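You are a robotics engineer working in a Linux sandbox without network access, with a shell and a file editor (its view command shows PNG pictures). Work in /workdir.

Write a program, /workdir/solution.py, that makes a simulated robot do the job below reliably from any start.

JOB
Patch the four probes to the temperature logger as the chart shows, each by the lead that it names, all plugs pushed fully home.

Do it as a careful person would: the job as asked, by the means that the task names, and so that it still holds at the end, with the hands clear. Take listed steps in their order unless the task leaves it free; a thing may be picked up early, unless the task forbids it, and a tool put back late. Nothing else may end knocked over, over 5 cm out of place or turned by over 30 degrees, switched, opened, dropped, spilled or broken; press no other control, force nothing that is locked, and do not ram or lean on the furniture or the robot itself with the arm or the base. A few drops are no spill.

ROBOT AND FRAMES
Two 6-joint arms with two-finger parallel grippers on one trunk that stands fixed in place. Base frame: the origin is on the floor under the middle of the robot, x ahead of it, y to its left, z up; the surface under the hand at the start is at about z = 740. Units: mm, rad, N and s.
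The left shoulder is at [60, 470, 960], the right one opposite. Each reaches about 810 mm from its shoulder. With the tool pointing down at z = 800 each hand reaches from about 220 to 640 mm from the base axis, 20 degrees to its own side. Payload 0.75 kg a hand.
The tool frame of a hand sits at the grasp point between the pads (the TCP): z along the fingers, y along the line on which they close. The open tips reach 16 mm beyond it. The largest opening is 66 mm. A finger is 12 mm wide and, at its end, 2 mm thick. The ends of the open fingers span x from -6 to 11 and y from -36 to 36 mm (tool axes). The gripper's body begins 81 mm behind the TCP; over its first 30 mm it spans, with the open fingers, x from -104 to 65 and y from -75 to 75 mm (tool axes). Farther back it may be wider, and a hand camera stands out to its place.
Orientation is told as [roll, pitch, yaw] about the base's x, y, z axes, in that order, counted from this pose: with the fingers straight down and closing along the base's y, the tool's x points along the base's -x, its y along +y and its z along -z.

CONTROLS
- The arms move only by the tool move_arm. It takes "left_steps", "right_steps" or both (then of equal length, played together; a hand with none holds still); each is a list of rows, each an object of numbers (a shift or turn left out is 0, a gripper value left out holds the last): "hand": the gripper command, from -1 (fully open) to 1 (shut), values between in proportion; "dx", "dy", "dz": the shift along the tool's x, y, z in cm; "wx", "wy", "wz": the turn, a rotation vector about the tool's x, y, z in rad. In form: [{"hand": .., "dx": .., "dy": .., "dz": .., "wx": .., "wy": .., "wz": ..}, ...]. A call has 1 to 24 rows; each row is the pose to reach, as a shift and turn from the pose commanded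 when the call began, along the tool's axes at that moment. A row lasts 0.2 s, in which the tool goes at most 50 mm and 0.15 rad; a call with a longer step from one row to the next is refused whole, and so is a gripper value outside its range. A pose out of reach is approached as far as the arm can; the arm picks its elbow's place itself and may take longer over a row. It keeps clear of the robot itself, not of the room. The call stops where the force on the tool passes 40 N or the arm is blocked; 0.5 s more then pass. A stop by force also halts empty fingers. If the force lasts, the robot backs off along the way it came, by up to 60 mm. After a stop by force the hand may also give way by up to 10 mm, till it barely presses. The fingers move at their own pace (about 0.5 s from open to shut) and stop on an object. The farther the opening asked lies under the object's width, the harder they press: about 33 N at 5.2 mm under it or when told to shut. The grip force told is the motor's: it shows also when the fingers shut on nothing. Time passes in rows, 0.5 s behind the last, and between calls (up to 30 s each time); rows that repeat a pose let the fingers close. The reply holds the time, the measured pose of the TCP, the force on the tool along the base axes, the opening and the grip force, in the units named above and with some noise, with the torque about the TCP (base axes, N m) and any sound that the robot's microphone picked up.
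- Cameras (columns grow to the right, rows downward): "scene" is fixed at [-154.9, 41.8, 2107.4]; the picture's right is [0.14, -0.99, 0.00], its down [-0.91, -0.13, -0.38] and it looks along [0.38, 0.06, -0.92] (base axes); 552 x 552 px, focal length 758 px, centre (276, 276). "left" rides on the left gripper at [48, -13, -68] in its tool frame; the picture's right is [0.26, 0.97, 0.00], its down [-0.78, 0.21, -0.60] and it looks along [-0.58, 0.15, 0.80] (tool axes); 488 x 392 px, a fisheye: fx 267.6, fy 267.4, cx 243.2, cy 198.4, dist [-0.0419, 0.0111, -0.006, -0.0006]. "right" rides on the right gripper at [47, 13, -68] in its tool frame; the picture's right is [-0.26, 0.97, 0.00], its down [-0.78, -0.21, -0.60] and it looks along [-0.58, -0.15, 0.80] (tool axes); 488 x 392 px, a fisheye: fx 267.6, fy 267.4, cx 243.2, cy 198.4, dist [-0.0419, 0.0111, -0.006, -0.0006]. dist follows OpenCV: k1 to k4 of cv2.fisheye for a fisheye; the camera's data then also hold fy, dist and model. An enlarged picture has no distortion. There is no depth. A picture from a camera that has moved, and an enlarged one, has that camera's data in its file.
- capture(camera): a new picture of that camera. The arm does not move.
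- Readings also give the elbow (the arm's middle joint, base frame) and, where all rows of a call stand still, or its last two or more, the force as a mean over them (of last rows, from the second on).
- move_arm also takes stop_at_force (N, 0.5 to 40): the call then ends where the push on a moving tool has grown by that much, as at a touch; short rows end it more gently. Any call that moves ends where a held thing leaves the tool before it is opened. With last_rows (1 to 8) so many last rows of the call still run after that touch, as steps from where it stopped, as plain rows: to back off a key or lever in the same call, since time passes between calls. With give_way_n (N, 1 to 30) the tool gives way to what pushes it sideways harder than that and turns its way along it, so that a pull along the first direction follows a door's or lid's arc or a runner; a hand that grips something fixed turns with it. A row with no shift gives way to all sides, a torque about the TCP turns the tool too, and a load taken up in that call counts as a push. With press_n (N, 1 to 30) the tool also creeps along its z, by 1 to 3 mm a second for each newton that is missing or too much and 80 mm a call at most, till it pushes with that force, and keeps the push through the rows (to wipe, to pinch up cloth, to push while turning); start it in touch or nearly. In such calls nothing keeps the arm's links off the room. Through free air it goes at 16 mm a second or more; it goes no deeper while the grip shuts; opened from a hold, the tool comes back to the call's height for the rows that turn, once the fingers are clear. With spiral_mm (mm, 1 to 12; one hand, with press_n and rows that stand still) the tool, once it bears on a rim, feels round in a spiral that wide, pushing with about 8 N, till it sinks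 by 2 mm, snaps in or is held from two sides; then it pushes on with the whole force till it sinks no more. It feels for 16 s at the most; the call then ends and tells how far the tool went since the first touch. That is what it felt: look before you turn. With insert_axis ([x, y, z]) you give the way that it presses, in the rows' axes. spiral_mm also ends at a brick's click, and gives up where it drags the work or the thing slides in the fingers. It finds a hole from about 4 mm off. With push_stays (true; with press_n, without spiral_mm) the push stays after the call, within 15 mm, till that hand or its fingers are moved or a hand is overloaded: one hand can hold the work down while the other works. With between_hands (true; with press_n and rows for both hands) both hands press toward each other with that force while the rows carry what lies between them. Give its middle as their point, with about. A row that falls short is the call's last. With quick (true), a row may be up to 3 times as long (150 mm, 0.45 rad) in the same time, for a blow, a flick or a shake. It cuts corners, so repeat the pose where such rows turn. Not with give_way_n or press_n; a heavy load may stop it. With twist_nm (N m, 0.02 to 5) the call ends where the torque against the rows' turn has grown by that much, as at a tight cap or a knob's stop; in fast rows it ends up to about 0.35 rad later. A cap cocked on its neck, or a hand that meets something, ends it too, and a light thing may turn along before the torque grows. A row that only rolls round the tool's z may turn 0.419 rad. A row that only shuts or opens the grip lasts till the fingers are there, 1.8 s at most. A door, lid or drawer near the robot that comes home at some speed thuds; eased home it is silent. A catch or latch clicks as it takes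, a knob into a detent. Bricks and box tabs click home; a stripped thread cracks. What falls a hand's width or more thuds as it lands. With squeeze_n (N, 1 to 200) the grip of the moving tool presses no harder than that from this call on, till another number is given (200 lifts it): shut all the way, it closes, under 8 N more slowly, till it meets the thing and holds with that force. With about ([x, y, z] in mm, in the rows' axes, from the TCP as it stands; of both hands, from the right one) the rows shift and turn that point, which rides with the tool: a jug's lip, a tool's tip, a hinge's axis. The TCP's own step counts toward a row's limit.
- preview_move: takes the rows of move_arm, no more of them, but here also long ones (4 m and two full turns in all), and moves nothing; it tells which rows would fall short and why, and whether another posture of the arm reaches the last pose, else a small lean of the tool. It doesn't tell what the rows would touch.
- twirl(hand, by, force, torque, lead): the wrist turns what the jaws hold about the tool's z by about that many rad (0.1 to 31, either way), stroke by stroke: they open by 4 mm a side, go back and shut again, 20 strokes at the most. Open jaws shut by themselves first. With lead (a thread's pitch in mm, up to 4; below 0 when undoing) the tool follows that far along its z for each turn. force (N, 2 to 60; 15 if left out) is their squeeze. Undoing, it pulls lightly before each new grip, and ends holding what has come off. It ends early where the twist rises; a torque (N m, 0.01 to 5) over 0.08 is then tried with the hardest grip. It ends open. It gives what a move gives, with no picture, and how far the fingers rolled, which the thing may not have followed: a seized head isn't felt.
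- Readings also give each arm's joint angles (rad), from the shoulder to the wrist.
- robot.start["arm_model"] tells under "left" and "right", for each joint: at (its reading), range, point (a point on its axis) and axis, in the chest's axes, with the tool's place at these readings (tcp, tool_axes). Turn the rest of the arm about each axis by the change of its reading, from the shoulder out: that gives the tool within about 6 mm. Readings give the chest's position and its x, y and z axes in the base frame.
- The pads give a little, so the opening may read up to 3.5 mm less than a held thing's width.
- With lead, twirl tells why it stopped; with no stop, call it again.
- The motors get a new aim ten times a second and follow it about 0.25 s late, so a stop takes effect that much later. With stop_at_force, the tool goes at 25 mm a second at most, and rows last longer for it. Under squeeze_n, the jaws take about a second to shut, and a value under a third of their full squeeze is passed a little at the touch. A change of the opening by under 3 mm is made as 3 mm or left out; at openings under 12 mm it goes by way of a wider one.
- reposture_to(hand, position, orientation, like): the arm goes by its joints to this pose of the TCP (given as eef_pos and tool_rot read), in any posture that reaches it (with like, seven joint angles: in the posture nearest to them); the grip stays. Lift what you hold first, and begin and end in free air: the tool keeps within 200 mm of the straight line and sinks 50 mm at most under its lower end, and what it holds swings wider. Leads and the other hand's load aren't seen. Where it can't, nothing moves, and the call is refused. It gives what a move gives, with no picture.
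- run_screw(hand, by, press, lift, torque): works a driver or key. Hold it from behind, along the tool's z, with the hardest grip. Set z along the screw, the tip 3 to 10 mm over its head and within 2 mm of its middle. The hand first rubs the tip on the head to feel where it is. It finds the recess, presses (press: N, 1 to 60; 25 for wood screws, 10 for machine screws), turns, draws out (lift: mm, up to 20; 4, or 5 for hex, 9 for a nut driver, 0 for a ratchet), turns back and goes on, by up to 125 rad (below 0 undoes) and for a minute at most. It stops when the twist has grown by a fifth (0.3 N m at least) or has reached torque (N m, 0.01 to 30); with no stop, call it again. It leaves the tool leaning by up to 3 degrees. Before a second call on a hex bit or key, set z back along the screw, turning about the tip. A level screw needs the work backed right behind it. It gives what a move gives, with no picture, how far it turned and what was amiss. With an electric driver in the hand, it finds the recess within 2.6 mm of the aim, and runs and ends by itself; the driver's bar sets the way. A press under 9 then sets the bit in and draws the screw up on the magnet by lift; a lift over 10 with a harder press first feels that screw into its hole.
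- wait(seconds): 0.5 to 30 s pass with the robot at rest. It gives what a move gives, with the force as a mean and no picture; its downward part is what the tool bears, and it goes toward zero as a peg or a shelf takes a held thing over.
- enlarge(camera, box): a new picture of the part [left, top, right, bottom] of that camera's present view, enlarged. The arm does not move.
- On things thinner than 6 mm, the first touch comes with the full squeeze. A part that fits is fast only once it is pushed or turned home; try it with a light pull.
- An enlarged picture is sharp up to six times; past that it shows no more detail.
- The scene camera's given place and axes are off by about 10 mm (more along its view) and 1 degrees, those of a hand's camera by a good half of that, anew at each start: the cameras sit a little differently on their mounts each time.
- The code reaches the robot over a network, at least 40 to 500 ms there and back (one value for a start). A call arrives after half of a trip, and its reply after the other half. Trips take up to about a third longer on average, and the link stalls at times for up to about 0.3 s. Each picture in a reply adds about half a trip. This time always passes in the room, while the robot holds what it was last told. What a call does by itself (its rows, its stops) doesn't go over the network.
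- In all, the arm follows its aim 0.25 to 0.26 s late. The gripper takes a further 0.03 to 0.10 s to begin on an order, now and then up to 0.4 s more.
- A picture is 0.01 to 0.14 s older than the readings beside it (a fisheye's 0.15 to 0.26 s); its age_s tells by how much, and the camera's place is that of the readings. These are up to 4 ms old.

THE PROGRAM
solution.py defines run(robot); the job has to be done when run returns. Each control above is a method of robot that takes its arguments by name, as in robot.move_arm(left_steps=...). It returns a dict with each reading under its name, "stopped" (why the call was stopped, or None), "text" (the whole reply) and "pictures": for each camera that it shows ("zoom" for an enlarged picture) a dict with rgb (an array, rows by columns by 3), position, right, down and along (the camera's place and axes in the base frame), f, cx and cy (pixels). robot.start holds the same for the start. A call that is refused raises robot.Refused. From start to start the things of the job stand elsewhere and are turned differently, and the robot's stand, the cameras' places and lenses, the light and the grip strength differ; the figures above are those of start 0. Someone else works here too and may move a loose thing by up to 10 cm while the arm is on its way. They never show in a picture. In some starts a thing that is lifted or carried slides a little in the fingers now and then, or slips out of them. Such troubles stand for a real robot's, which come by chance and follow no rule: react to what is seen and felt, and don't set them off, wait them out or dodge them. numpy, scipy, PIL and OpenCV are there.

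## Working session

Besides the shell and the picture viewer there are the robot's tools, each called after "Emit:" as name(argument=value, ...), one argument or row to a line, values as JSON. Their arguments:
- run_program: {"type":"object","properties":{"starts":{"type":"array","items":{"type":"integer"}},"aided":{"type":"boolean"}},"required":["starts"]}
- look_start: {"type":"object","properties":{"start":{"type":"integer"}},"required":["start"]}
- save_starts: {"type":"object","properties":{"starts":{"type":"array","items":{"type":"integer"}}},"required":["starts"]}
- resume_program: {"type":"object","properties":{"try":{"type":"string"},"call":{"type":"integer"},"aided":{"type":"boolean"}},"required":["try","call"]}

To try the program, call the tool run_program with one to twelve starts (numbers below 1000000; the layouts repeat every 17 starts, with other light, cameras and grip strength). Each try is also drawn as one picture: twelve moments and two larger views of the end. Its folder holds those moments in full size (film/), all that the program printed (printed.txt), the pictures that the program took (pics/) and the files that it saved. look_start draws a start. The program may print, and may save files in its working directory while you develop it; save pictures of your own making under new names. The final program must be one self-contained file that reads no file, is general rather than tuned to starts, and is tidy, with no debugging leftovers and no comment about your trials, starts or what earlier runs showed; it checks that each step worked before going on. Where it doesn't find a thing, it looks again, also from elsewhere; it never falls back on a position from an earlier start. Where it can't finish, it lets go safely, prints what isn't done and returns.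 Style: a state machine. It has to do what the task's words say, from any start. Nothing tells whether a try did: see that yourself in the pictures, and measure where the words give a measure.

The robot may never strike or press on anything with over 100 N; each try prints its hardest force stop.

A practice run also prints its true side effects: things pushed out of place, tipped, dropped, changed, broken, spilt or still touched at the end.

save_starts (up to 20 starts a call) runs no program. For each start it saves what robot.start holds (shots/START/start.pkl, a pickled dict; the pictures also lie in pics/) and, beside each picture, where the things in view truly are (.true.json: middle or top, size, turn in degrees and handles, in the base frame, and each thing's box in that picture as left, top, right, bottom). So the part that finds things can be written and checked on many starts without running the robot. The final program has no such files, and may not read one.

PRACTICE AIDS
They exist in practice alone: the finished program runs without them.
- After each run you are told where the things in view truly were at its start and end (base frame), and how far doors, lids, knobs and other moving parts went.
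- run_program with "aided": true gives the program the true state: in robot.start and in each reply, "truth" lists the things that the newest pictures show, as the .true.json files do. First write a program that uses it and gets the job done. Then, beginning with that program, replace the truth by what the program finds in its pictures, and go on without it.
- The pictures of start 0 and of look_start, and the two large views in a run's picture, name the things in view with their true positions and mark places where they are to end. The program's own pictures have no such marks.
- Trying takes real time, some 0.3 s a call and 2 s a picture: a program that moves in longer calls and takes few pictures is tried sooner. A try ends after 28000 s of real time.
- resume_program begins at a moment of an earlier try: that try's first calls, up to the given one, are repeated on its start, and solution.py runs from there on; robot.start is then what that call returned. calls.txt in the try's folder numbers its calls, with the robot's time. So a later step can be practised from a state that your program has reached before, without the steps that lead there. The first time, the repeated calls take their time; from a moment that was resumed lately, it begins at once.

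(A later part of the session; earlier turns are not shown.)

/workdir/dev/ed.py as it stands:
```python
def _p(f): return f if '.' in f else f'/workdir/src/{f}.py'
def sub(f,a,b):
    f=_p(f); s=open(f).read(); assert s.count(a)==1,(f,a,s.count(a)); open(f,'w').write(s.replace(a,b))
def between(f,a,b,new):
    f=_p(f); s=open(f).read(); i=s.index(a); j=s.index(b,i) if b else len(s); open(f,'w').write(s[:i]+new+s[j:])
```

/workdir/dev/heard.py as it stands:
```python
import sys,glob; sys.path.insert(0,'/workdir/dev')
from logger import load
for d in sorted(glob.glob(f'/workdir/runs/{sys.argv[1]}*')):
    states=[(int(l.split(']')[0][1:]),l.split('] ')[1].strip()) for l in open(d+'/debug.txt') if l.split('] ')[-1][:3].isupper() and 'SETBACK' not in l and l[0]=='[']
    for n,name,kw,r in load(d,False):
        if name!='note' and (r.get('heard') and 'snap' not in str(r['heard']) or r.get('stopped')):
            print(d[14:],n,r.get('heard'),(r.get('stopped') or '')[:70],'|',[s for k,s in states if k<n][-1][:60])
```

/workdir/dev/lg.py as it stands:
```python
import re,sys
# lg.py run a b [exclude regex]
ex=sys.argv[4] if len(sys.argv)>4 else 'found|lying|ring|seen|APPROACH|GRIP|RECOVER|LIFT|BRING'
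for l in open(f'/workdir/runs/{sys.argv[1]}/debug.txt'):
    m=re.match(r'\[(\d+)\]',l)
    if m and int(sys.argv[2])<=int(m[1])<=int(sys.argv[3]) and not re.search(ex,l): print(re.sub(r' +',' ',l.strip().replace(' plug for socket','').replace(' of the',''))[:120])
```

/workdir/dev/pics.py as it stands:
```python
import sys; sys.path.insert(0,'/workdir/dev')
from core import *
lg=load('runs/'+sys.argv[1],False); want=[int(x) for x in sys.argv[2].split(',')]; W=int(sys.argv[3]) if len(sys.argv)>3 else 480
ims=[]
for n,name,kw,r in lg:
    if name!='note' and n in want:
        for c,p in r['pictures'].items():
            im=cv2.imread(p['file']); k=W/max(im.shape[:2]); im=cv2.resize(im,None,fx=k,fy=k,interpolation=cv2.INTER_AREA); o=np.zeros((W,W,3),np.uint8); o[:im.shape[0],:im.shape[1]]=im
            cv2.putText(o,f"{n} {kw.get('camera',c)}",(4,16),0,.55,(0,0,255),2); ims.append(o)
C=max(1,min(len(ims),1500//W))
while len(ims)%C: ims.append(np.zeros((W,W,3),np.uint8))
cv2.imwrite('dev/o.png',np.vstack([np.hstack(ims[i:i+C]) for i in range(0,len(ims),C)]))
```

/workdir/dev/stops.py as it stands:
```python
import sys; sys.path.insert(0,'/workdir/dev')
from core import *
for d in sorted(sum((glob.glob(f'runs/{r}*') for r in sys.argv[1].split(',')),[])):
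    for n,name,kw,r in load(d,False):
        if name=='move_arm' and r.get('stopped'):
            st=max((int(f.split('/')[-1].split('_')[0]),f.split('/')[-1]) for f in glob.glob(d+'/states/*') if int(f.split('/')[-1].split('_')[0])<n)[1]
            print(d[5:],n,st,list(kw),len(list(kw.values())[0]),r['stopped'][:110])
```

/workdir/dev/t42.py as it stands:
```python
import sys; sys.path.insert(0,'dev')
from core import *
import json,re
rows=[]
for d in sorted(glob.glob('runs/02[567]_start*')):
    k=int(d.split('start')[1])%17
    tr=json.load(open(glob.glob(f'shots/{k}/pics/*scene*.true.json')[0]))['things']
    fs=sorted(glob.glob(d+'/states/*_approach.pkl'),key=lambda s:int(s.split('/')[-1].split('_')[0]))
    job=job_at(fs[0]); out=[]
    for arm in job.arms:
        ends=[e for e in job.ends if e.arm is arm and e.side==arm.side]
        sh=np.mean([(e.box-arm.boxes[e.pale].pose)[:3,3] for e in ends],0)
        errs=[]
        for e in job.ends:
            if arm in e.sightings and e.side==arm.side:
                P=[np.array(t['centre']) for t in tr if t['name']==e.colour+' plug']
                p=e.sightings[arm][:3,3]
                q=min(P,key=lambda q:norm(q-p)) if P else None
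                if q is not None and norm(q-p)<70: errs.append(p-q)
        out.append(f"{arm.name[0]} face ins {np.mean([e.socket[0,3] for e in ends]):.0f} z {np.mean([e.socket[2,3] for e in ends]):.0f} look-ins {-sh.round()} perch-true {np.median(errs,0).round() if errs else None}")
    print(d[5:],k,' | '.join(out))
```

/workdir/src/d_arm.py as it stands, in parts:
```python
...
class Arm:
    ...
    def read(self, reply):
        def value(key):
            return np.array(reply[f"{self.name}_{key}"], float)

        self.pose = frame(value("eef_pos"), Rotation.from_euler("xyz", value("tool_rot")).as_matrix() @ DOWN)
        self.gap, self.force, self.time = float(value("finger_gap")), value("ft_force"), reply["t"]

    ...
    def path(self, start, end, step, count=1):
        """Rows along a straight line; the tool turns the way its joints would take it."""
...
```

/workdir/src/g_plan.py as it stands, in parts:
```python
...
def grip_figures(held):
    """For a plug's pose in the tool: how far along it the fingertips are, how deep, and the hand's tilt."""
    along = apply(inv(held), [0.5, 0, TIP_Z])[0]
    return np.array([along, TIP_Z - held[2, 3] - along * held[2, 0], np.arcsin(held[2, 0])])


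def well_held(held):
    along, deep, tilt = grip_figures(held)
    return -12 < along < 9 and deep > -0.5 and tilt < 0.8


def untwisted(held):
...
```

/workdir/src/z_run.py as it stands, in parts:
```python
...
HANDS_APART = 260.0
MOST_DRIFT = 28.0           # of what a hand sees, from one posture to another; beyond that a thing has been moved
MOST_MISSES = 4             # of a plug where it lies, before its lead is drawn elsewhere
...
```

```bash
cd /workdir && cp -r src src_028 && sed -i 's/02\[567\]_start/028_start/' dev/t42.py && python3 dev/t42.py; grep -h skew runs/028_*/debug.txt | cut -c1-110; python3 - <<'E'
import glob,re,numpy as np
a=np.array([[float(x) for x in re.findall(r'-?\d+\.?\d*',l.split('drift')[1])] for f in glob.glob('/workdir/runs/028_*/debug.txt') for l in open(f) if '] drift' in l])
print(len(a),np.percentile(a,[2,10,50,90,98],axis=0).round(1)); print(np.sort(np.linalg.norm(a,axis=1))[-10:])
E
python3 dev/stops.py 028; python3 dev/heard.py 028
```

```text
028_start1039 2 l face ins 486 z 790 look-ins [-0. -0.  0.] perch-true [  6. -12.   8.] | r face ins 485 z 787 look-ins [ 0. -0. -0.] perch-true [ 0. -1.  5.]
028_start1041 4 l face ins 493 z 786 look-ins [ 0.  0. -0.] perch-true [12.  6.  4.] | r face ins 485 z 782 look-ins [ 0.  0. -0.] perch-true [-1. -9. -0.]
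028_start1042 5 l face ins 486 z 788 look-ins [-0. -0.  0.] perch-true [ 5. -8.  6.] | r face ins 483 z 792 look-ins [0. 0. 0.] perch-true [ 6. 16. 10.]
028_start1043 6 l face ins 536 z 784 look-ins [ 0.  0. -0.] perch-true [5. 4. 2.] | r face ins 537 z 787 look-ins [1. 0. 2.] perch-true [9. 3. 5.]
028_start1044 7 l face ins 539 z 784 look-ins [-0. -0.  0.] perch-true [ 6. -2.  2.] | r face ins 535 z 790 look-ins [ 0. -0. -0.] perch-true [7. 7. 8.]
028_start1045 8 l face ins 438 z 785 look-ins [ 0.  0. -0.] perch-true [ 5. 10.  3.] | r face ins 436 z 783 look-ins [0. 0. 0.] perch-true [ 1. -3.  1.]
028_start1048 11 l face ins 434 z 785 look-ins [ 0. -0. -0.] perch-true [1. 4. 3.] | r face ins 433 z 788 look-ins [0. 0. 0.] perch-true [-0.  9.  6.]
028_start1050 13 l face ins 586 z 785 look-ins [ 0.  0. -0.] perch-true [3. 1. 3.] | r face ins 584 z 786 look-ins [-2.  1.  1.] perch-true [11.  4.  2.]
028_start1053 16 l face ins 483 z 788 look-ins [ 0. -0.  0.] perch-true [  1. -11.   6.] | r face ins 482 z 790 look-ins [0. 0. 0.] perch-true [ 2. 15.  8.]
028_start1054 0 l face ins 488 z 783 look-ins [ 0. -0. -0.] perch-true [ 1. -0.  1.] | r face ins 481 z 792 look-ins [ 1. -0. -0.] perch-true [ 1. 18. 11.]
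028_start1059 5 l face ins 487 z 788 look-ins [-0.  0.  0.] perch-true [ 6. -8.  6.] | r face ins 483 z 792 look-ins [0. 0. 0.] perch-true [ 6. 16. 10.]
028_start1072 1 l face ins 428 z 782 look-ins [-0. -0. -0.] perch-true [-7. -0.  0.] | r face ins 438 z 785 look-ins [-0. -0.  0.] perch-true [ 6. -4.  3.]
[42] skew left 0.8 384 [ 3.5 -2.2 -0.7] [22.5 25.3  6.7]
[43] skew right 1.0 197 [-0.8 -0.1 -1. ] [-4.5  4.1 -2. ]
[42] skew left 0.9 384 [ 1.  -3.   0.1] [ 3.  24.6  0.6]
[43] skew right 1.0 224 [-2.3 -1.2 -0.1] [-16.4  14.2  -4.1]
[42] skew left 0.99 384 [ 2.7 -2.3 -1.3] [16.  25.   4.3]
[43] skew right 1.0 224 [ 3.1  1.9 -2.4] [ 24.2 -16.4   5.4]
[42] skew left 1.0 384 [-1.9  1.4  0.9] [-11.8 -16.3  -2.9]
[43] skew right 0.95 224 [1.4 1.4 2.5] [  6.  -17.8  -1. ]
[42] skew left 1.0 384 [ 1.1 -0.8 -6.4] [-1.3 19.6  0.2]
[43] skew right 1.0 184 [ 1.8  1.3 -1.8] [ 15.7 -11.6   3.3]
[45] skew left 0.92 384 [-0.8 -1.5  2.2] [-5.7  6.1 -2.4]
[46] skew right 0.99 224 [-1.3 -2.1  4.5] [-13.1  10.9  -3.9]
[42] skew left 1.0 324 [-0.6  1.1  0.2] [-2.1 -9.9 -1.7]
[43] skew right 1.0 224 [ 0.5 -0.3 -0.7] [5.7 2.3 1.1]
[45] skew left 0.91 382 [-0.2 -0.4  0.2] [-2.   2.5 -1.3]
[46] skew right 0.98 118 [ 2.2  2.5 -0.8] [ 20.8 -23.1  -0.6]
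[48] skew right 0.95 99 [ 1.7  2.9 -0.4] [ 23.8 -21.6 -14.6]
[50] skew right 1.0 224 [ 2.1  2.7 -0.8] [ 19.4 -27.6   1.5]
[42] skew left 1.0 384 [ 2.2  1.4 -3.3] [15.2 -1.1  4.3]
[43] skew right 1.0 224 [ 1.8 -0.6  0.9] [14.9 -1.   3.1]
[42] skew left 0.99 384 [-0.8 -0.6 -1.6] [-10.    5.8  -2.2]
[43] skew right 0.92 168 [ 2.6  0.8 -2.6] [25.  -6.8  6. ]
[42] skew left 0.97 381 [ 2.7 -2.2 -1.2] [16.5 24.1  4.6]
[43] skew right 1.0 224 [ 3.1  2.3 -2.3] [ 23.5 -19.7   4.7]
[42] skew left 0.93 384 [-1.1  0.4  5. ] [ -1.7 -14.5  -0.6]
[43] skew right 1.0 224 [ 0.1 -0.2  2.1] [-1.1 -2.2 -1.1]
145 [[-10.9 -15.8 -15.4]
 [ -6.8 -12.9 -11.6]
 [  0.9  -1.4  -6.4]
 [  6.9  14.5   0.7]
 [  8.2  20.2  10.3]]
[20.5956306  20.81249625 21.32158531 21.32908812 21.84170323 22.41918821
 22.47442991 23.4931905  23.81994962 38.06546992]
028_start1045 298 290_grip.pkl ['left_steps'] 2 stopped in row 1 (left hand): the force on the tool passed its limit at 40 N (the readings are from after the 
028_start1050 601 589_push.pkl ['right_steps'] 13 stopped in row 8 (right hand): the arm was blocked; the commanded pose is now the measured one
028_start1059 330 321_grip.pkl ['left_steps'] 2 stopped in row 1 (left hand): the held thing left the tool; the commanded pose is now the measured one
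028_start1045 298 None stopped in row 1 (left hand): the force on the tool passed its limit a | GRIP the yellow plug for socket 1 of the probe box
028_start1050 601 None stopped in row 8 (right hand): the arm was blocked; the commanded pose | PUSH the yellow plug for socket 3 of the logger
028_start1050 604 pop  | RECOVER the yellow plug for socket 3 of the logger
028_start1059 330 None stopped in row 1 (left hand): the held thing left the tool; the comman | GRIP the yellow plug for socket 1 of the probe box
028_start1072 440 pop  | RECOVER the yellow plug for socket 3 of the logger
```

```bash
cd /workdir && grep -hE "SETBACK|\] grip |slid|\] gap |drift|\] at |GRIP|DRAG|LAY_DOWN|RELEASE" runs/028_start1045/debug.txt | sed 's/ plug for socket//; s/ of the//' | cut -c1-130
```

```text
[54] drift [-1.2 -8.1 -2.3]
[54] grip [-2.5 -0.2  0.7] [ 14.3  22.9 -22.9] 30.2 14.03 37.98
[55] GRIP the yellow 3 logger
[62] at [ 1.1  4.2 -3.6] [-2.8 -2.   6.3]
[63] gap 0.0
[63] SETBACK the fingers did not close on the yellow 3 logger alone
[74] drift [ 0.6 -9.9 -5.5]
[74] grip [-6.4 -0.5  1.5] [ 14.3  22.9 -31.5] 25.2 11.68 32.2
[75] GRIP the yellow 3 logger
[84] at [ 2.3  1.4 -7.7] [-10.1  -3.   20. ]
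[85] gap 0.0
[85] SETBACK the fingers did not close on the yellow 3 logger alone
[96] drift [ 1.8 -9.4 -4.7]
[96] grip [-27.7   0.5  -1. ] [ 14.3  22.9 -31.5] 17.5 17.38 25.01
[97] GRIP the yellow 3 logger
[104] at [ 0.5 -1.3 -3.2] [-8.7 -4.1 10.5]
[105] gap 2.2
[106] slid 2.2 [5.8 4.6 0.2] [-55.5  -8.9   0.4]
[106] SETBACK the yellow 3 logger had to be drawn away from the box first
[117] drift [-8.6 -0.1 -5.2]
[117] grip [-2.5  0.  -3.9] [ -0.    0.  -22.9] 25.0 0.05 166.49
[118] GRIP the green 4 probe box
[123] at [ 0.6 -0.5 -2.7] [-0.8 -0.7  7.1]
[124] gap 13.0
[129] drift [-3.8 -5.2 -5.5]
[129] grip [-2.5  0.  -3.9] [ -0.    0.  -22.9] 25.0 0.0 148.82
[130] GRIP the green 2 logger
[135] at [-0.5 -1.5 -3.3] [-4.7  0.3 12.3]
[136] gap 13.0
[177] RELEASE the green 4 probe box
[200] RELEASE the green 2 logger
[211] drift [-5.8 -0.5 -5.6]
[211] grip [-2.6 -0.4 -1.6] [-14.3 -11.5 -22.9] 28.86 3.08 70.65
[212] GRIP the blue 3 probe box
[219] at [-0.6  0.8 -3. ] [-5.9  1.1 13.7]
[220] gap 13.0
[225] drift [-0.7 -7.2 -5.6]
[225] grip [-2.5  0.4 -1.9] [ -0.   11.5 -22.9] 26.39 1.08 75.85
[226] GRIP the blue 4 logger
[233] at [ 0.3 -2.  -3.3] [-17.7  -6.2  24.2]
[234] gap 13.0
[258] RELEASE the blue 3 probe box
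[278] RELEASE the blue 4 logger
[289] drift [-4.7 -1.4 -7.6]
[289] grip [-6.6 -0.5 -1.1] [-14.3 -17.2 -15.5] 29.54 5.76 66.75
[290] GRIP the yellow 1 probe box
[297] at [ 0.   0.1 -3.5] [-15.7   2.2  26.9]
[298] gap 20.9
[299] SETBACK the fingers did not close on the yellow 1 probe box alone
[310] drift [-1.1 -0.7 -6.9]
[310] grip [-6.5 -0.5 -1.5] [ -0.  -17.2 -15.5] 27.07 5.26 63.41
[311] GRIP the yellow 1 probe box
[318] at [ 0.8 -0.8 -3.1] [-14.5   0.6  23.1]
[319] gap 13.0
[324] drift [-2.6 -6.9 -5.6]
[324] grip [-2.5  0.  -3.9] [ -0.    0.  -22.9] 25.0 0.0 94.37
[325] GRIP the yellow 3 logger
[330] at [ 0.5  0.4 -3.9] [-0.5  3.4 12.4]
[331] gap 13.0
[352] RELEASE the yellow 1 probe box
[375] RELEASE the yellow 3 logger
[386] drift [-9.7 -1.4 -3.1]
[386] grip [-6.5  0.5 -1.5] [ -0.   17.2 -15.5] 27.07 3.96 215.52
[387] GRIP the red 2 probe box
[394] at [-0.2 -1.9 -3.7] [ 3.1 -3.7 14.9]
[395] gap 13.0
[397] slid 13.0 [-9.1  3.9  8.8] [18.1  2.4  0.5]
[401] drift [-8.1  1.  -3.2]
[401] grip [-6.5  0.4  0.7] [  0.  -28.6 -15.5] 28.36 6.28 231.3
[402] GRIP the red 1 logger
[409] at [-0.8  0.3 -3.1] [ 3.9  2.9 15.7]
[410] gap 15.8
[412] slid 13.0 [-12.   -1.8  17.7] [22.1 -0.1  2.8]
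[434] RELEASE the red 2 probe box
[438] LAY_DOWN the red 1 logger
[451] drift [-3.9 -6.4 -4. ]
[451] grip [-2.5  0.  -3.9] [ -0.    0.  -22.9] 25.0 0.0 112.48
[452] GRIP the red 1 logger
[457] at [ 1.   0.1 -4.2] [-1.5  1.8 10.4]
[458] gap 13.0
[481] RELEASE the red 1 logger
```

```bash
cd /workdir && for r in 1072 1050; do echo == $r; grep -nE "inspect|RELEASE|SETBACK" runs/028_start$r/debug.txt | sed 's/ plug for socket//; s/ of the//' | cut -c1-100 | head -40; done; python3 dev/lg.py 028_start1050 583 606 'found|ring'
```

```text
== 1072
67:[86] SETBACK the yellow 1 probe box had to be drawn away from the box first
150:[144] RELEASE the red 2 probe box
184:[165] RELEASE the red 1 logger
262:[222] RELEASE the blue 3 probe box
298:[243] RELEASE the blue 4 logger
374:[297] RELEASE the green 4 probe box
408:[318] RELEASE the green 2 logger
484:[372] RELEASE the yellow 1 probe box
520:[395] RELEASE the yellow 3 logger
525:[400] inspect the yellow 1 probe box 9.79
527:[402] inspect the red 2 probe box 9.55
529:[404] inspect the blue 3 probe box 9.83
531:[406] inspect the green 4 probe box 9.74
533:[409] inspect the red 1 logger 9.66
535:[411] inspect the green 2 logger 9.98
537:[413] inspect the yellow 3 logger 9.04
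564:[436] SETBACK the yellow 3 logger did not go home
612:[464] RELEASE the yellow 3 logger
617:[469] inspect the yellow 1 probe box 9.82
619:[471] inspect the red 2 probe box 9.66
621:[473] inspect the blue 3 probe box 9.82
623:[475] inspect the green 4 probe box 9.81
625:[478] inspect the red 1 logger 9.67
627:[480] inspect the green 2 logger 9.91
629:[482] inspect the yellow 3 logger 9.57
631:[484] inspect the blue 4 logger 9.66
== 1050
195:[201] RELEASE the yellow 1 probe box
307:[292] RELEASE the yellow 3 logger
382:[346] RELEASE the green 4 probe box
444:[391] RELEASE the green 2 logger
516:[443] RELEASE the blue 3 probe box
554:[466] RELEASE the blue 4 logger
630:[520] RELEASE the red 2 probe box
695:[566] RELEASE the red 1 logger
700:[571] inspect the yellow 1 probe box 9.7
702:[573] inspect the red 2 probe box 10.16
704:[575] inspect the blue 3 probe box 10.15
706:[577] inspect the green 4 probe box 9.89
708:[579] inspect the red 1 logger 9.92
710:[581] inspect the green 2 logger 9.72
712:[584] inspect the yellow 3 logger 9.0
734:[602] SETBACK the yellow 3 logger did not go home
781:[629] RELEASE the yellow 3 logger
786:[634] inspect the yellow 1 probe box 9.69
788:[636] inspect the red 2 probe box 10.12
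790:[638] inspect the blue 3 probe box 10.13
792:[640] inspect the green 4 probe box 9.9
794:[642] inspect the red 1 logger 9.93
796:[644] inspect the green 2 logger 9.76
798:[647] inspect the yellow 3 logger 10.14
800:[649] inspect the blue 4 logger 9.75
[584] inspect the yellow 3 logger 9.0
[584] REGRIP the yellow 3 logger
[589] held [-6.5 -0.3 19.1] [-4.9 2. 31. ] 0.03 13.1
[589] PUSH the yellow 3 logger
[590] press 10.0 (1, 0, 0) [9.3 1.9 0.5] [-8.3 -6.8 4.1] None None
[591] press 10.0 (3, 0, 0) [9.4 2. 0.5] [-9.1 -4. 2.9] None None
[592] press 10.0 (6, 0, 0) [9.4 2.1 0.5] [-13.3 -6.8 1.7] None None
[593] press 10.0 (10, 0, 0) [10.1 2.5 0.6] [-11.2 -1. -0.5] None None
[594] press 10.0 (13, 0, 0) [10.4 2.5 0.6] [-15.8 -3.7 1.4] None None
[595] press 10.0 (16, 0, 0) [10.4 2.7 0.6] [-18.5 -3.1 -0.2] None None
[596] press 10.0 (18, 0, 0) [10.5 2.8 0.7] [-19.2 -1.1 0.4] None None
[597] press 10.0 (19, 0, -4) [10.7 2.9 0.7] [-19.6 -1.6 5.8] None None
[598] press 10.0 (20, 0, -7) [10.7 2.9 0.6] [-20.2 0.1 7.5] None None
[599] press 10.0 (21, 0, 5) [10.8 3.4 0.8] [-22.2 -2.7 -6.7] None None
[600] press 10.0 (22, 4, 0) [10.9 3.3 0.9] [-20.7 -2.1 -0.4] None None
[601] press 10.0 (23, -4, 0) [11. 2.7 1. ] [-4. -3.6 2. ] None stopped in row 8 (right hand): the arm was blocked; the c
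[602] held [-6.4 -0.4 19. ] [-4.7 2. 30.3] 0.04 13.0
[602] tip [10.8 1.7 0.9] [-0.1 -1.7 0.5] F [-4. -3.6 2. ]
[602] bias right [-1.6 0.4 2.6]
[602] SETBACK the yellow 3 logger did not go home
[602] RECOVER the yellow 3 logger
[603] press 5.81 (-2, 0, 0) [8.5 0.8 0.6] [16.9 14.5 -6.7] None None
[604] press 3.46 (-5, 0, 0) [2.3 1.1 0.5] [ 8.1 4.3 -0.9] pop None
[605] press -2.71 (-8, 0, 0) [-28.7 20.6 -11.2] [ 6.8 8.2 -5.7] None None
[606] press -18 (0, 0, 0) [-21.9 2.1 -10.3] [ 6.8 9.6 -6.2] None None
[606] LIFT None
[606] room 85
```

```bash
cd /workdir && python3 dev/lg.py 028_start1059 215 420 'found|ring|lying|off |seen|BRING|LIFT|room|RECOVER|press' | cut -c1-110 | head -130
```

```text
[216] held [-3.3 3.7 20.3] [-2.8 -0.4 23.2] 0.05 14.8
[217] held [-3.4 -0. 14. ] [-0.6 4.6 20.4] 0.02 12.9
[218] ALIGN the green 4 probe box
[220] held [-3.1 3.6 19.6] [-2.4 0.1 23. ] 0.06 14.8
[220] tip [-24.2 -5. 5.3] [-0.5 -0.7 -0.2] F [ 0.5 -1.7 2.4]
[222] held [-3.1 3.8 19.8] [-2.5 -0.1 23.2] 0.06 14.7
[222] tip [-15.1 0.9 0.4] [0.1 0.5 0.4] F [-5. 5.2 1.6]
[224] held [-3.3 3.9 20.2] [-2.8 -0.3 23.2] 0.05 14.7
[224] tip [-8.1 -1. 1.4] [ 0.2 0.2 -0. ] F [-4.6 5.5 1.6]
[226] held [-3.6 4. 20.5] [-3.2 -0.5 22.7] 0.05 14.7
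[226] tip [-3.9 -2. 1.5] [-0.3 -1. 0. ] F [-4. 2.6 2.5]
[228] held [-3.7 4.2 20.8] [-3.4 -0.7 22.8] 0.05 14.7
[228] tip [-1.6 0.9 -1.1] [ 0. -0.1 0.5] F [-6.1 5. 1.1]
[228] SETBACK the green 4 probe box has shifted in the fingers
[231] held [-4.2 4.5 21.8] [-4.3 -1.4 22.3] 0.04 14.7
[232] held [-3.5 -0.2 14.1] [-0.8 4.5 20.3] 0.01 12.9
[233] ALIGN the green 2 logger
[235] held [-3.6 -0.2 14.3] [-1. 4.4 19.8] 0.01 12.9
[235] tip [-20.7 1.1 7.3] [ 0.2 -0.8 -0.1] F [-0.4 -1.7 3.1]
[237] held [-3.6 -0.2 14.2] [-0.9 4.4 20. ] 0.01 12.9
[237] tip [-14.9 0.3 1.6] [-0. 0.5 -0.1] F [-7.5 -9.7 1.4]
[239] held [-3.5 -0.2 14.1] [-0.7 4.5 20.2] 0.01 12.9
[239] tip [-7.7 1. 1. ] [-0.1 0.4 0.1] F [-7.6 -8.7 1.6]
[241] held [-3.4 -0.2 14. ] [-0.6 4.5 20.3] 0.0 12.9
[241] tip [-5.5 -1. -1.8] [-0.3 0.2 0.2] F [-7. -8.2 2.3]
[243] held [-3.3 -0.2 13.8] [-0.5 4.6 20.4] 0.01 12.9
[243] tip [-3.1 1.3 0.8] [ 0.1 -0.3 0.2] F [-7.4 -9.5 1.2]
[243] PUSH the green 2 logger
[251] held [-3.3 -0.1 14.1] [-0.6 4.4 20.1] 0.01 12.9
[251] tip [10. 0.2 0. ] [-0.1 -0.7 0.3] F [-3.8 -4.1 1.5]
[251] bias right [-1.6 -0.7 2.3]
[251] RELEASE the green 2 logger
[255] held [-4.3 4.8 21.9] [-4.5 -1.4 22. ] 0.07 14.7
[255] LAY_DOWN the green 4 probe box
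[257] laid [303.2 389. 750.6] [ 0.4 -2.7 4.8]
[260] SURVEY None
[265] ranks [('y', 0, 0, 1, 1, 1), ('g', 0, 0, 0, 1, 0), ('b', 0, 0, 1, 2, 0)]
[265] APPROACH None
[268] SETBACK the yellow cord lies over the green 4 probe box
[271] SURVEY None
[276] ranks [('y', 0, 0, 1, 1, 1), ('g', 0, 1, 0, 1, 0), ('b', 0, 0, 1, 2, 0)]
[276] APPROACH None
[279] drift [ 5.1 8.8 -2.4]
[279] grip [-2.5 -0.3 -2.9] [ -0. -5.7 -22.9] 25.7 0.42 64.91
[280] GRIP the blue 3 probe box
[285] at [-0.1 2.3 -1.9] [-4.2 -1.2 9.4]
[286] gap 12.9
[288] held [-3.5 0.4 13.9] [-0.8 5.1 18.4] -0.04 12.9
[288] LAY_DOWN the blue 3 probe box
[290] laid [384.7 359.1 749.9] [-7. 1.6 13.7]
[293] SURVEY None
[298] ranks [('y', 0, 0, 1, 1, 0), ('g', 0, 1, 0, 1, 0), ('b', 0, 0, 1, 2, 0)]
[298] APPROACH None
[301] drift [ 6.4 7.1 14. ]
[301] grip [-2.5 0. -3.9] [ -0. 0. -22.9] 25.0 0.0 195.35
[302] GRIP the yellow 1 probe box
[307] at [ 0.1 0.1 -0.3] [ 0.7 -2.3 3.4]
[308] gap 18.2
[309] SETBACK the fingers did not close on the yellow 1 probe box alone
[312] SURVEY None
[317] ranks [('y', 0, 0, 1, 1, 0), ('g', 0, 1, 0, 1, 0), ('b', 0, 0, 1, 2, 0)]
[317] APPROACH None
[320] drift [ 4. 7.7 11.8]
[320] grip [-2.5 0.4 -1.9] [ 0. 11.5 -22.9] 26.39 1.5 196.39
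[321] GRIP the yellow 1 probe box
[328] pre [ 0.7 0.9 -2.5] [ 1.5 -1.8 2. ]
[330] SETBACK a move was stopped (stopped in row 1 (left hand): the held thing left the tool; the commanded po
[333] SURVEY None
[338] ranks [('y', 0, 0, 1, 1, 0), ('g', 0, 1, 0, 1, 0), ('b', 0, 0, 1, 2, 0)]
[338] APPROACH None
[341] drift [ 4.8 9. 10.3]
[341] grip [-6.5 0. -3.9] [ -0. 0. -22.9] 25.0 1.84 199.42
[342] GRIP the yellow 1 probe box
[349] at [-0.1 -1.7 0.4] [ 0.7 -1.3 2.8]
[350] gap 18.5
[351] SETBACK the fingers did not close on the yellow 1 probe box alone
[354] SURVEY None
[359] ranks [('y', 0, 0, 1, 1, 0), ('g', 0, 1, 0, 1, 0), ('b', 0, 0, 1, 2, 0)]
[359] APPROACH None
[362] drift [ 5.1 8.6 10.4]
[362] grip [ 1.5 0. -3.9] [ -0. 0. -22.9] 25.0 2.25 197.92
[363] GRIP the yellow 1 probe box
[368] at [ 0.9 -0.4 -0.1] [ 1.8 -2.1 2.8]
[369] gap 18.5
[370] SETBACK the fingers did not close on the yellow 1 probe box alone
[373] SURVEY None
[378] ranks [('y', 0, 0, 1, 1, 0), ('g', 0, 1, 0, 1, 0), ('b', 0, 0, 1, 2, 0)]
[378] DRAG the yellow 1 probe box
[382] down 6 [0.6 0.6 6.3] [-3.2 3.9 2.9]
[383] down 4 [-0.2 -0.8 3.9] [-2.7 4. 3.1]
[384] down 2 [-0.2 -1.2 2.1] [-4.1 3.7 2. ]
[385] down 0 [ 0.5 -0.1 -0.4] [-2.7 4. 1.4]
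[386] down -2 [ 0.6 -0.4 -1.7] [-4.1 4.5 4.4]
[387] down -4 [ 0.8 -0.4 -1.7] [-4.8 4.4 9.8]
[388] cord gap 2.9
[392] SURVEY the yellow 1 probe box
[397] ranks [('y', 0, 0, 1, 1, 0), ('g', 0, 1, 0, 1, 0), ('b', 0, 0, 1, 2, 0)]
[397] APPROACH None
[400] drift [ 5.1 13. -2.7]
[400] grip [ 1.5 0. -3.9] [ -0. 0. -22.9] 25.0 0.48 135.01
[401] GRIP the yellow 1 probe box
[406] at [ 0.4 -0.5 -0.2] [-0.1 -1.6 3.7]
[407] gap 12.7
[409] held [ 0.3 0.3 11.2] [ 3.1 6.8 13.9] -0.06 12.7
[409] APPROACH the yellow 1 probe box
[412] drift [ -0.7 -17.9 -15.7]
[412] grip [-2.5 -0.4 -1.9] [ -0. -11.5 -22.9] 26.39 1.08 200.2
[413] GRIP the yellow 3 logger
[420] pre [ 0.4 0.6 -4.2] [4.6 3.2 9.8]
```

```bash
cd /workdir && python3 dev/pics.py 028_start1059 216,228,262,267,295,300,306,309 370
```

```text
(no output)
```

View /workdir/dev/o.png

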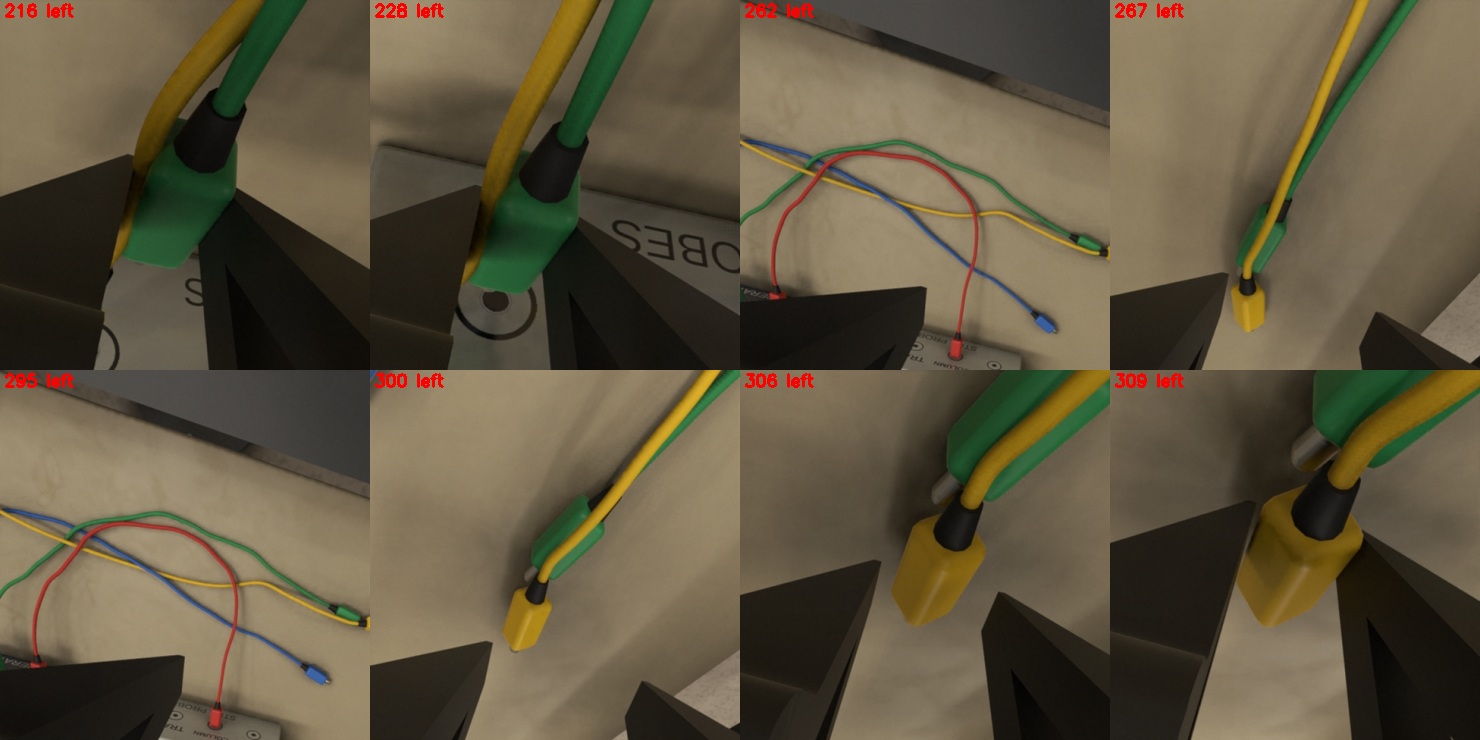

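```bash
cd /workdir && python3 - <<'E'
import glob,re,numpy as np
n=0; ys=[]
for d in sorted(glob.glob('runs/02[5678]_start*')):
    L=open(d+'/debug.txt').read().split('\n')
    for i,l in enumerate(L):
        m=re.match(r'\[(\d+)\] gap (.*)',l)
        if not m: continue
        g=float(m[2])
        if not 10<g<15.9: continue
        hs=[]
        for k in L[i+1:i+9]:
            if 'SETBACK' in k: break
            if '] held' in k: hs.append(k); break
        if not hs: continue
        v=[float(x) for x in re.findall(r'-?\d+\.?\d*',hs[0])]
        n+=1; 
        if g<13.6: ys.append(v[2])
        if g>=13.6 or abs(v[2])>2.2: print(d[5:],m[1],g,hs[0])
print(n,np.percentile(ys,[0,1,5,50,95,99,100]))
E
```

```text
025_start1001 58 15.4 [61] held [ 2.5 -0.6 14.5] [ 4.6  2.3 21.3] 0.06 13.0
025_start1001 85 15.0 [88] held [-0.9  0.8 21.4] [-0.9 -2.7 18. ] 0.05 13.0
025_start1001 471 15.0 [474] held [-6.2 -0.1 26.7] [-8.4 -4.5 26.6] 0.07 12.8
025_start1007 58 15.0 [61] held [-5.   0.2 17.5] [-3.9  1.6 10.8] -0.02 13.1
025_start1008 214 15.6 [217] held [ 2.  -1.  23.1] [ 2.4 -4.5 18. ] -0.05 13.1
025_start1009 97 14.8 [100] held [-4.6 -0.9 21.8] [-4.1 -2.9  6.2] -0.09 13.1
025_start1010 58 15.0 [61] held [-0.8  0.6 19.7] [-0.3 -1.2 15.3] 0.05 13.1
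025_start1010 73 15.5 [75] held [-1.6 -2.  21.5] [-1.7 -2.6 16.7] -0.43 15.5
026_start1014 63 15.7 [66] held [-2.3 -1.4 23.6] [-3.1 -4.1 19.6] -0.12 13.3
026_start1014 111 13.6 [113] held [-3.5  0.2 17.3] [-2.   1.8 21.6] -0.08 13.6
026_start1014 211 15.7 [213] held [ 1.  -1.8  7.9] [ 7.2  7.6 27.6] 0.14 15.7
026_start1016 320 15.1 [322] held [-2.4  0.2 15.6] [ 0.1  2.9 32. ] -0.1 15.1
026_start1021 240 14.4 [243] held [-7.5  0.9 23. ] [-6.9 -2.4 15.7] 0.05 13.0
027_start1024 181 14.7 [184] held [-6.6  0.7 20.2] [-6.7 -1.5  9.7] 0.05 13.0
027_start1025 656 14.6 [658] held [-2.  -1.3 22.6] [-0.2 -2.5 16.7] -0.22 14.6
027_start1028 198 15.6 [201] held [-0.1 -0.5 22.9] [-1.  -4.4 22.8] 0.06 13.1
027_start1031 111 14.8 [114] held [ 0.1 -1.  22.6] [-0.5 -4.  20.8] -0.08 13.0
028_start1039 60 15.4 [63] held [-1.3  0.7 19.8] [-0.8 -1.1 18.1] 0.07 13.0
028_start1043 101 15.3 [104] held [-4.4 -1.4 23. ] [-4.1 -4.   8.2] -0.16 13.3
028_start1044 94 15.4 [96] held [-5.7 -2.4 22.8] [-6.  -2.7 16.8] -0.41 15.4
028_start1045 410 15.8 [413] held [-6.3 -0.5 22.7] [-6.2 -3.  15.2] 0.04 13.0
028_start1048 112 15.8 [115] held [-4.4 -0.9 22.5] [-4.7 -2.5 20.3] -0.05 12.9
028_start1050 221 15.6 [223] held [-1.5 -1.4 20.3] [-1.5 -1.3 23.3] -0.25 15.6
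028_start1053 181 15.8 [184] held [-6.5  0.8 20.9] [-5.4 -1.2  9.7] 0.06 13.0
028_start1053 206 15.8 [209] held [-1.3  0.8 17.9] [ 0.4  0.8 22.8] 0.02 13.0
028_start1054 342 14.8 [345] held [-2.9 -0.3 20.7] [-1.7 -0.8 23.7] 0.02 12.9
028_start1059 182 14.8 [184] held [-2.9  1.9 17.3] [-1.2  1.9 19.1] 0.03 14.8
504 [-1.6   -1.124 -0.8    0.     0.8    1.1    1.3  ]
```

```bash
cd /workdir && python3 - <<'E'
import glob,re,numpy as np
n=0; ys=[]; F=[]
for d in sorted(glob.glob('runs/02[5678]_start*')):
    L=open(d+'/debug.txt').read().split('\n'); out=[]
    for i,l in enumerate(L):
        if '] held' in l:
            v=[float(x) for x in re.findall(r'-?\d+\.?\d*',l)]; ys.append(v[2])
            if abs(v[2])>2.3: out.append((int(v[0]),v[2],v[-1]))
        if '] at [' in l:
            v=[float(x) for x in re.findall(r'-?\d+\.?\d*',l)]; g=L[i+1]
            F.append((v[6],v[3],float(g.split()[-1]) if '] gap' in g else -1))
    if out: print(d[5:],out[:6])
print(len(ys),np.percentile(ys,[0,.1,1,50,99,99.9,100]))
F=np.array(F)
for a,b in ((-9,5),(5,10),(10,15),(15,20),(20,25),(25,50)):
    s=F[(F[:,0]>=a)&(F[:,0]<b)]; print(a,b,len(s),np.mean((s[:,2]>10)&(s[:,2]<15.9)).round(2),s[:,1].mean().round(1))
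E
```

```text
028_start1044 [(96, -2.4, 15.4)]
028_start1059 [(204, 2.4, 15.0), (206, 2.5, 14.8), (208, 2.6, 14.8), (210, 2.6, 14.8), (212, 2.7, 14.8), (216, 3.7, 14.8)]
3633 [-2.4    -1.7368 -1.3    -0.3     1.      3.9368  4.8   ]
-9 5 96 0.86 -1.2
5 10 231 0.95 -2.2
10 15 165 0.94 -3.2
15 20 46 0.89 -4.5
20 25 12 0.83 -7.6
25 50 5 0.6 -5.7
```

```bash
cd /workdir && python3 - <<'E'
import sys; sys.path.insert(0,'/workdir/dev')
from ed import *
sub('g_plan','''def well_held(held):
    along, deep, tilt = grip_figures(held)
    return -12 < along < 9 and deep > -0.5 and tilt < 0.8
''','''def well_held(held):
    """Whether a plug can be put in as it is held; one that is off the middle has a cord pinched beside it."""
    along, deep, tilt = grip_figures(held)
    return -12 < along < 9 and deep > -0.5 and tilt < 0.8 and abs(held[1, 3]) < 3.2
''')
sub('z_run','MOST_DRIFT = 28.0','MOST_DRIFT = 30.0')
E
python3 dev/build.py; cat src/_head.py src/f_chart.py dev/build.py; grep -h "] bias" runs/02[678]_*/debug.txt | sed 's/.*\[//; s/\]//' | awk '{print $2}' | sort -n | sed -n '1p;5p;$p'
```

```text
"""Patch four probes to a temperature logger as the chart shows.

The hand cameras find the boxes, the chart and the leads. Both hands take a lead by its plugs, carry
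it to its sockets and push each plug in till it snaps. The job runs as a state machine (class Job).
"""
from collections import namedtuple
from enum import Enum, auto
from functools import lru_cache
from itertools import permutations, product

import cv2
import numpy as np
from numpy.linalg import inv, norm
from scipy.ndimage import map_coordinates
from scipy.sparse.csgraph import minimum_spanning_tree, shortest_path
from scipy.spatial import cKDTree, distance_matrix
from scipy.spatial.transform import Rotation
# --------------------------------------------------------------------------- reading the chart

def word_shape(rgb):
    """The lettering in an upright patch, cut to its bounds and scaled to a common size."""
    grey = smooth(rgb.mean(-1), 0.7)
    light_ink = np.mean(grey) > np.median(grey)
    ink = cv2.morphologyEx(grey, cv2.MORPH_TOPHAT if light_ink else cv2.MORPH_BLACKHAT, disc(len(grey) // 5))
    ink = np.clip(ink / max(np.percentile(ink, 97), 1e-3), 0, 1)
    rows = np.flatnonzero(np.mean(ink > 0.5, 1) > 0.3 * np.mean(ink > 0.5, 1).max())
    if len(rows) < 4:
        return np.zeros(16 * 72)
    runs = np.split(rows, np.flatnonzero(np.diff(rows) > 3) + 1)
    rows = max(runs, key=len)
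    ink = ink[rows[0]:rows[-1] + 1]
    columns = np.flatnonzero(np.mean(ink > 0.5, 0) > 0.08)
    shape = smooth(cv2.resize(ink[:, columns[0]:columns[-1] + 1], (72, 16), interpolation=cv2.INTER_AREA), 1.2)
    return unit(shape.ravel() - shape.mean())


def label_shapes(view, box):
    """The lettering above each socket of a box; None if some of it is hidden."""
    patch = grid([0], np.arange(27, -27, -0.3), np.arange(36, 16, -0.3)).reshape(180, -1, 3).swapaxes(0, 1)
    patches = [apply(box.socket(index), patch) for index in range(4)]
    if any(in_sight(view, spots[::8, ::8].reshape(-1, 3), 0).mean() < 0.97 for spots in patches):
        return None
    return [word_shape(sample(view.rgb, view.project(spots))) for spots in patches]


def find_chart_rows(view):
    """The colours of the chart's bars from the top down, and the map from (along a bar, row) to pixels."""
    paper = view.rgb.reshape(-1, 3)
    paper = np.median(paper[paper.sum(1) >= np.percentile(paper.sum(1), 85)], 0)
    ahead = view.eye + 500 * view.rays(np.array(view.rgb.shape[1::-1]) / 2)
    up, right = view.project([ahead + Z, ahead - Y]) - view.project(ahead)
    candidates = []
    for colour, mask in colour_masks(view.rgb * (190 / paper)).items():
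        count, labels, stats, _ = cv2.connectedComponentsWithStats(mask.astype(np.uint8))
        bars = []
        for label in sorted(range(1, count), key=lambda k: -stats[k, cv2.CC_STAT_AREA])[:5]:
            pixels = np.argwhere(labels == label)[:, ::-1].astype(float)
            if len(pixels) > 60:
                axis = np.linalg.eigh(np.cov(pixels.T))[1][:, 1]
                along = (pixels - pixels.mean(0)) @ axis * np.sign(axis @ right)
                ends = np.outer([along.min(), along.max()], axis * np.sign(axis @ right))
                bars.append((colour, pixels.mean(0) + ends))
        candidates.append(bars)
    lattice, best = grid(range(4), (0, 1))[:, ::-1].astype(np.float32), (0.03, None)
    for bars in product(*candidates):
        bars = sorted(bars, key=lambda bar: -bar[1].mean(0) @ up)
        ends = np.concatenate([bar[1] for bar in bars]).astype(np.float32)
        warp = cv2.findHomography(lattice, ends)[0]
        if warp is not None:
            miss = np.abs(cv2.perspectiveTransform(lattice[None], warp)[0] - ends).max() / norm(ends[1] - ends[0])
            if miss < best[0]:
                best = miss, ([bar[0] for bar in bars], warp)
    return best[1]


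def on_chart(warp, alongs, rows):
    spots = np.stack(np.meshgrid(alongs, rows), -1).astype(np.float32)
    return cv2.perspectiveTransform(spots, warp)


def read_chart(view, labels):
    """For each colour, its socket on the probe box and on the logger; None where that is not plain.

    labels holds the shapes of the four labels of each box, the probe box's first.
    """
    rows = find_chart_rows(view)
    if rows is None:
        return None
    colours, warp = rows
    columns = []
    for shapes, alongs in zip(labels, (np.arange(-1.09, -0.04, 0.005), np.arange(1.02, 1.58, 0.005))):
        words = [word_shape(sample(view.rgb, on_chart(warp, alongs, row + np.arange(-0.5, 0.3, 0.015))))
                 for row in range(4)]
        likeness = np.array(words) @ np.transpose(shapes)
        ranking = sorted(permutations(range(4)), key=lambda order: -likeness[range(4), order].sum())
        best, second = (likeness[range(4), order] for order in ranking[:2])
        if np.sort(best)[1] < 0.75 or best.sum() - second.sum() < 0.05:
            return None
        columns.append(ranking[0])
    return dict(zip(colours, zip(*columns)))
import glob, sys, re
# build.py [final] [extra.py] [state.pkl]: solution.py = src parts (+ experiment); with "final" the logger is left out
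args=sys.argv[1:]
parts=['/workdir/src/_head.py']+sorted(glob.glob('/workdir/src/[a-z]_*.py'))+[a for a in args if a.endswith('.py')]
text='\n\n'.join(open(f).read() for f in parts)
if 'final' in args:
    text=re.sub(r'^ *(log|note)\(.*\n','',text,flags=re.M)
else:
    import os
    resume=next((os.path.abspath(a) for a in args if a.endswith('.pkl')),None)
    text+=f'\n\nRESUME={resume!r}'+open('/workdir/dev/tail.py').read()
open('/workdir/solution.py','w').write(text)
compile(text,'solution.py','exec')
-2.1
-1.9
1.7
```

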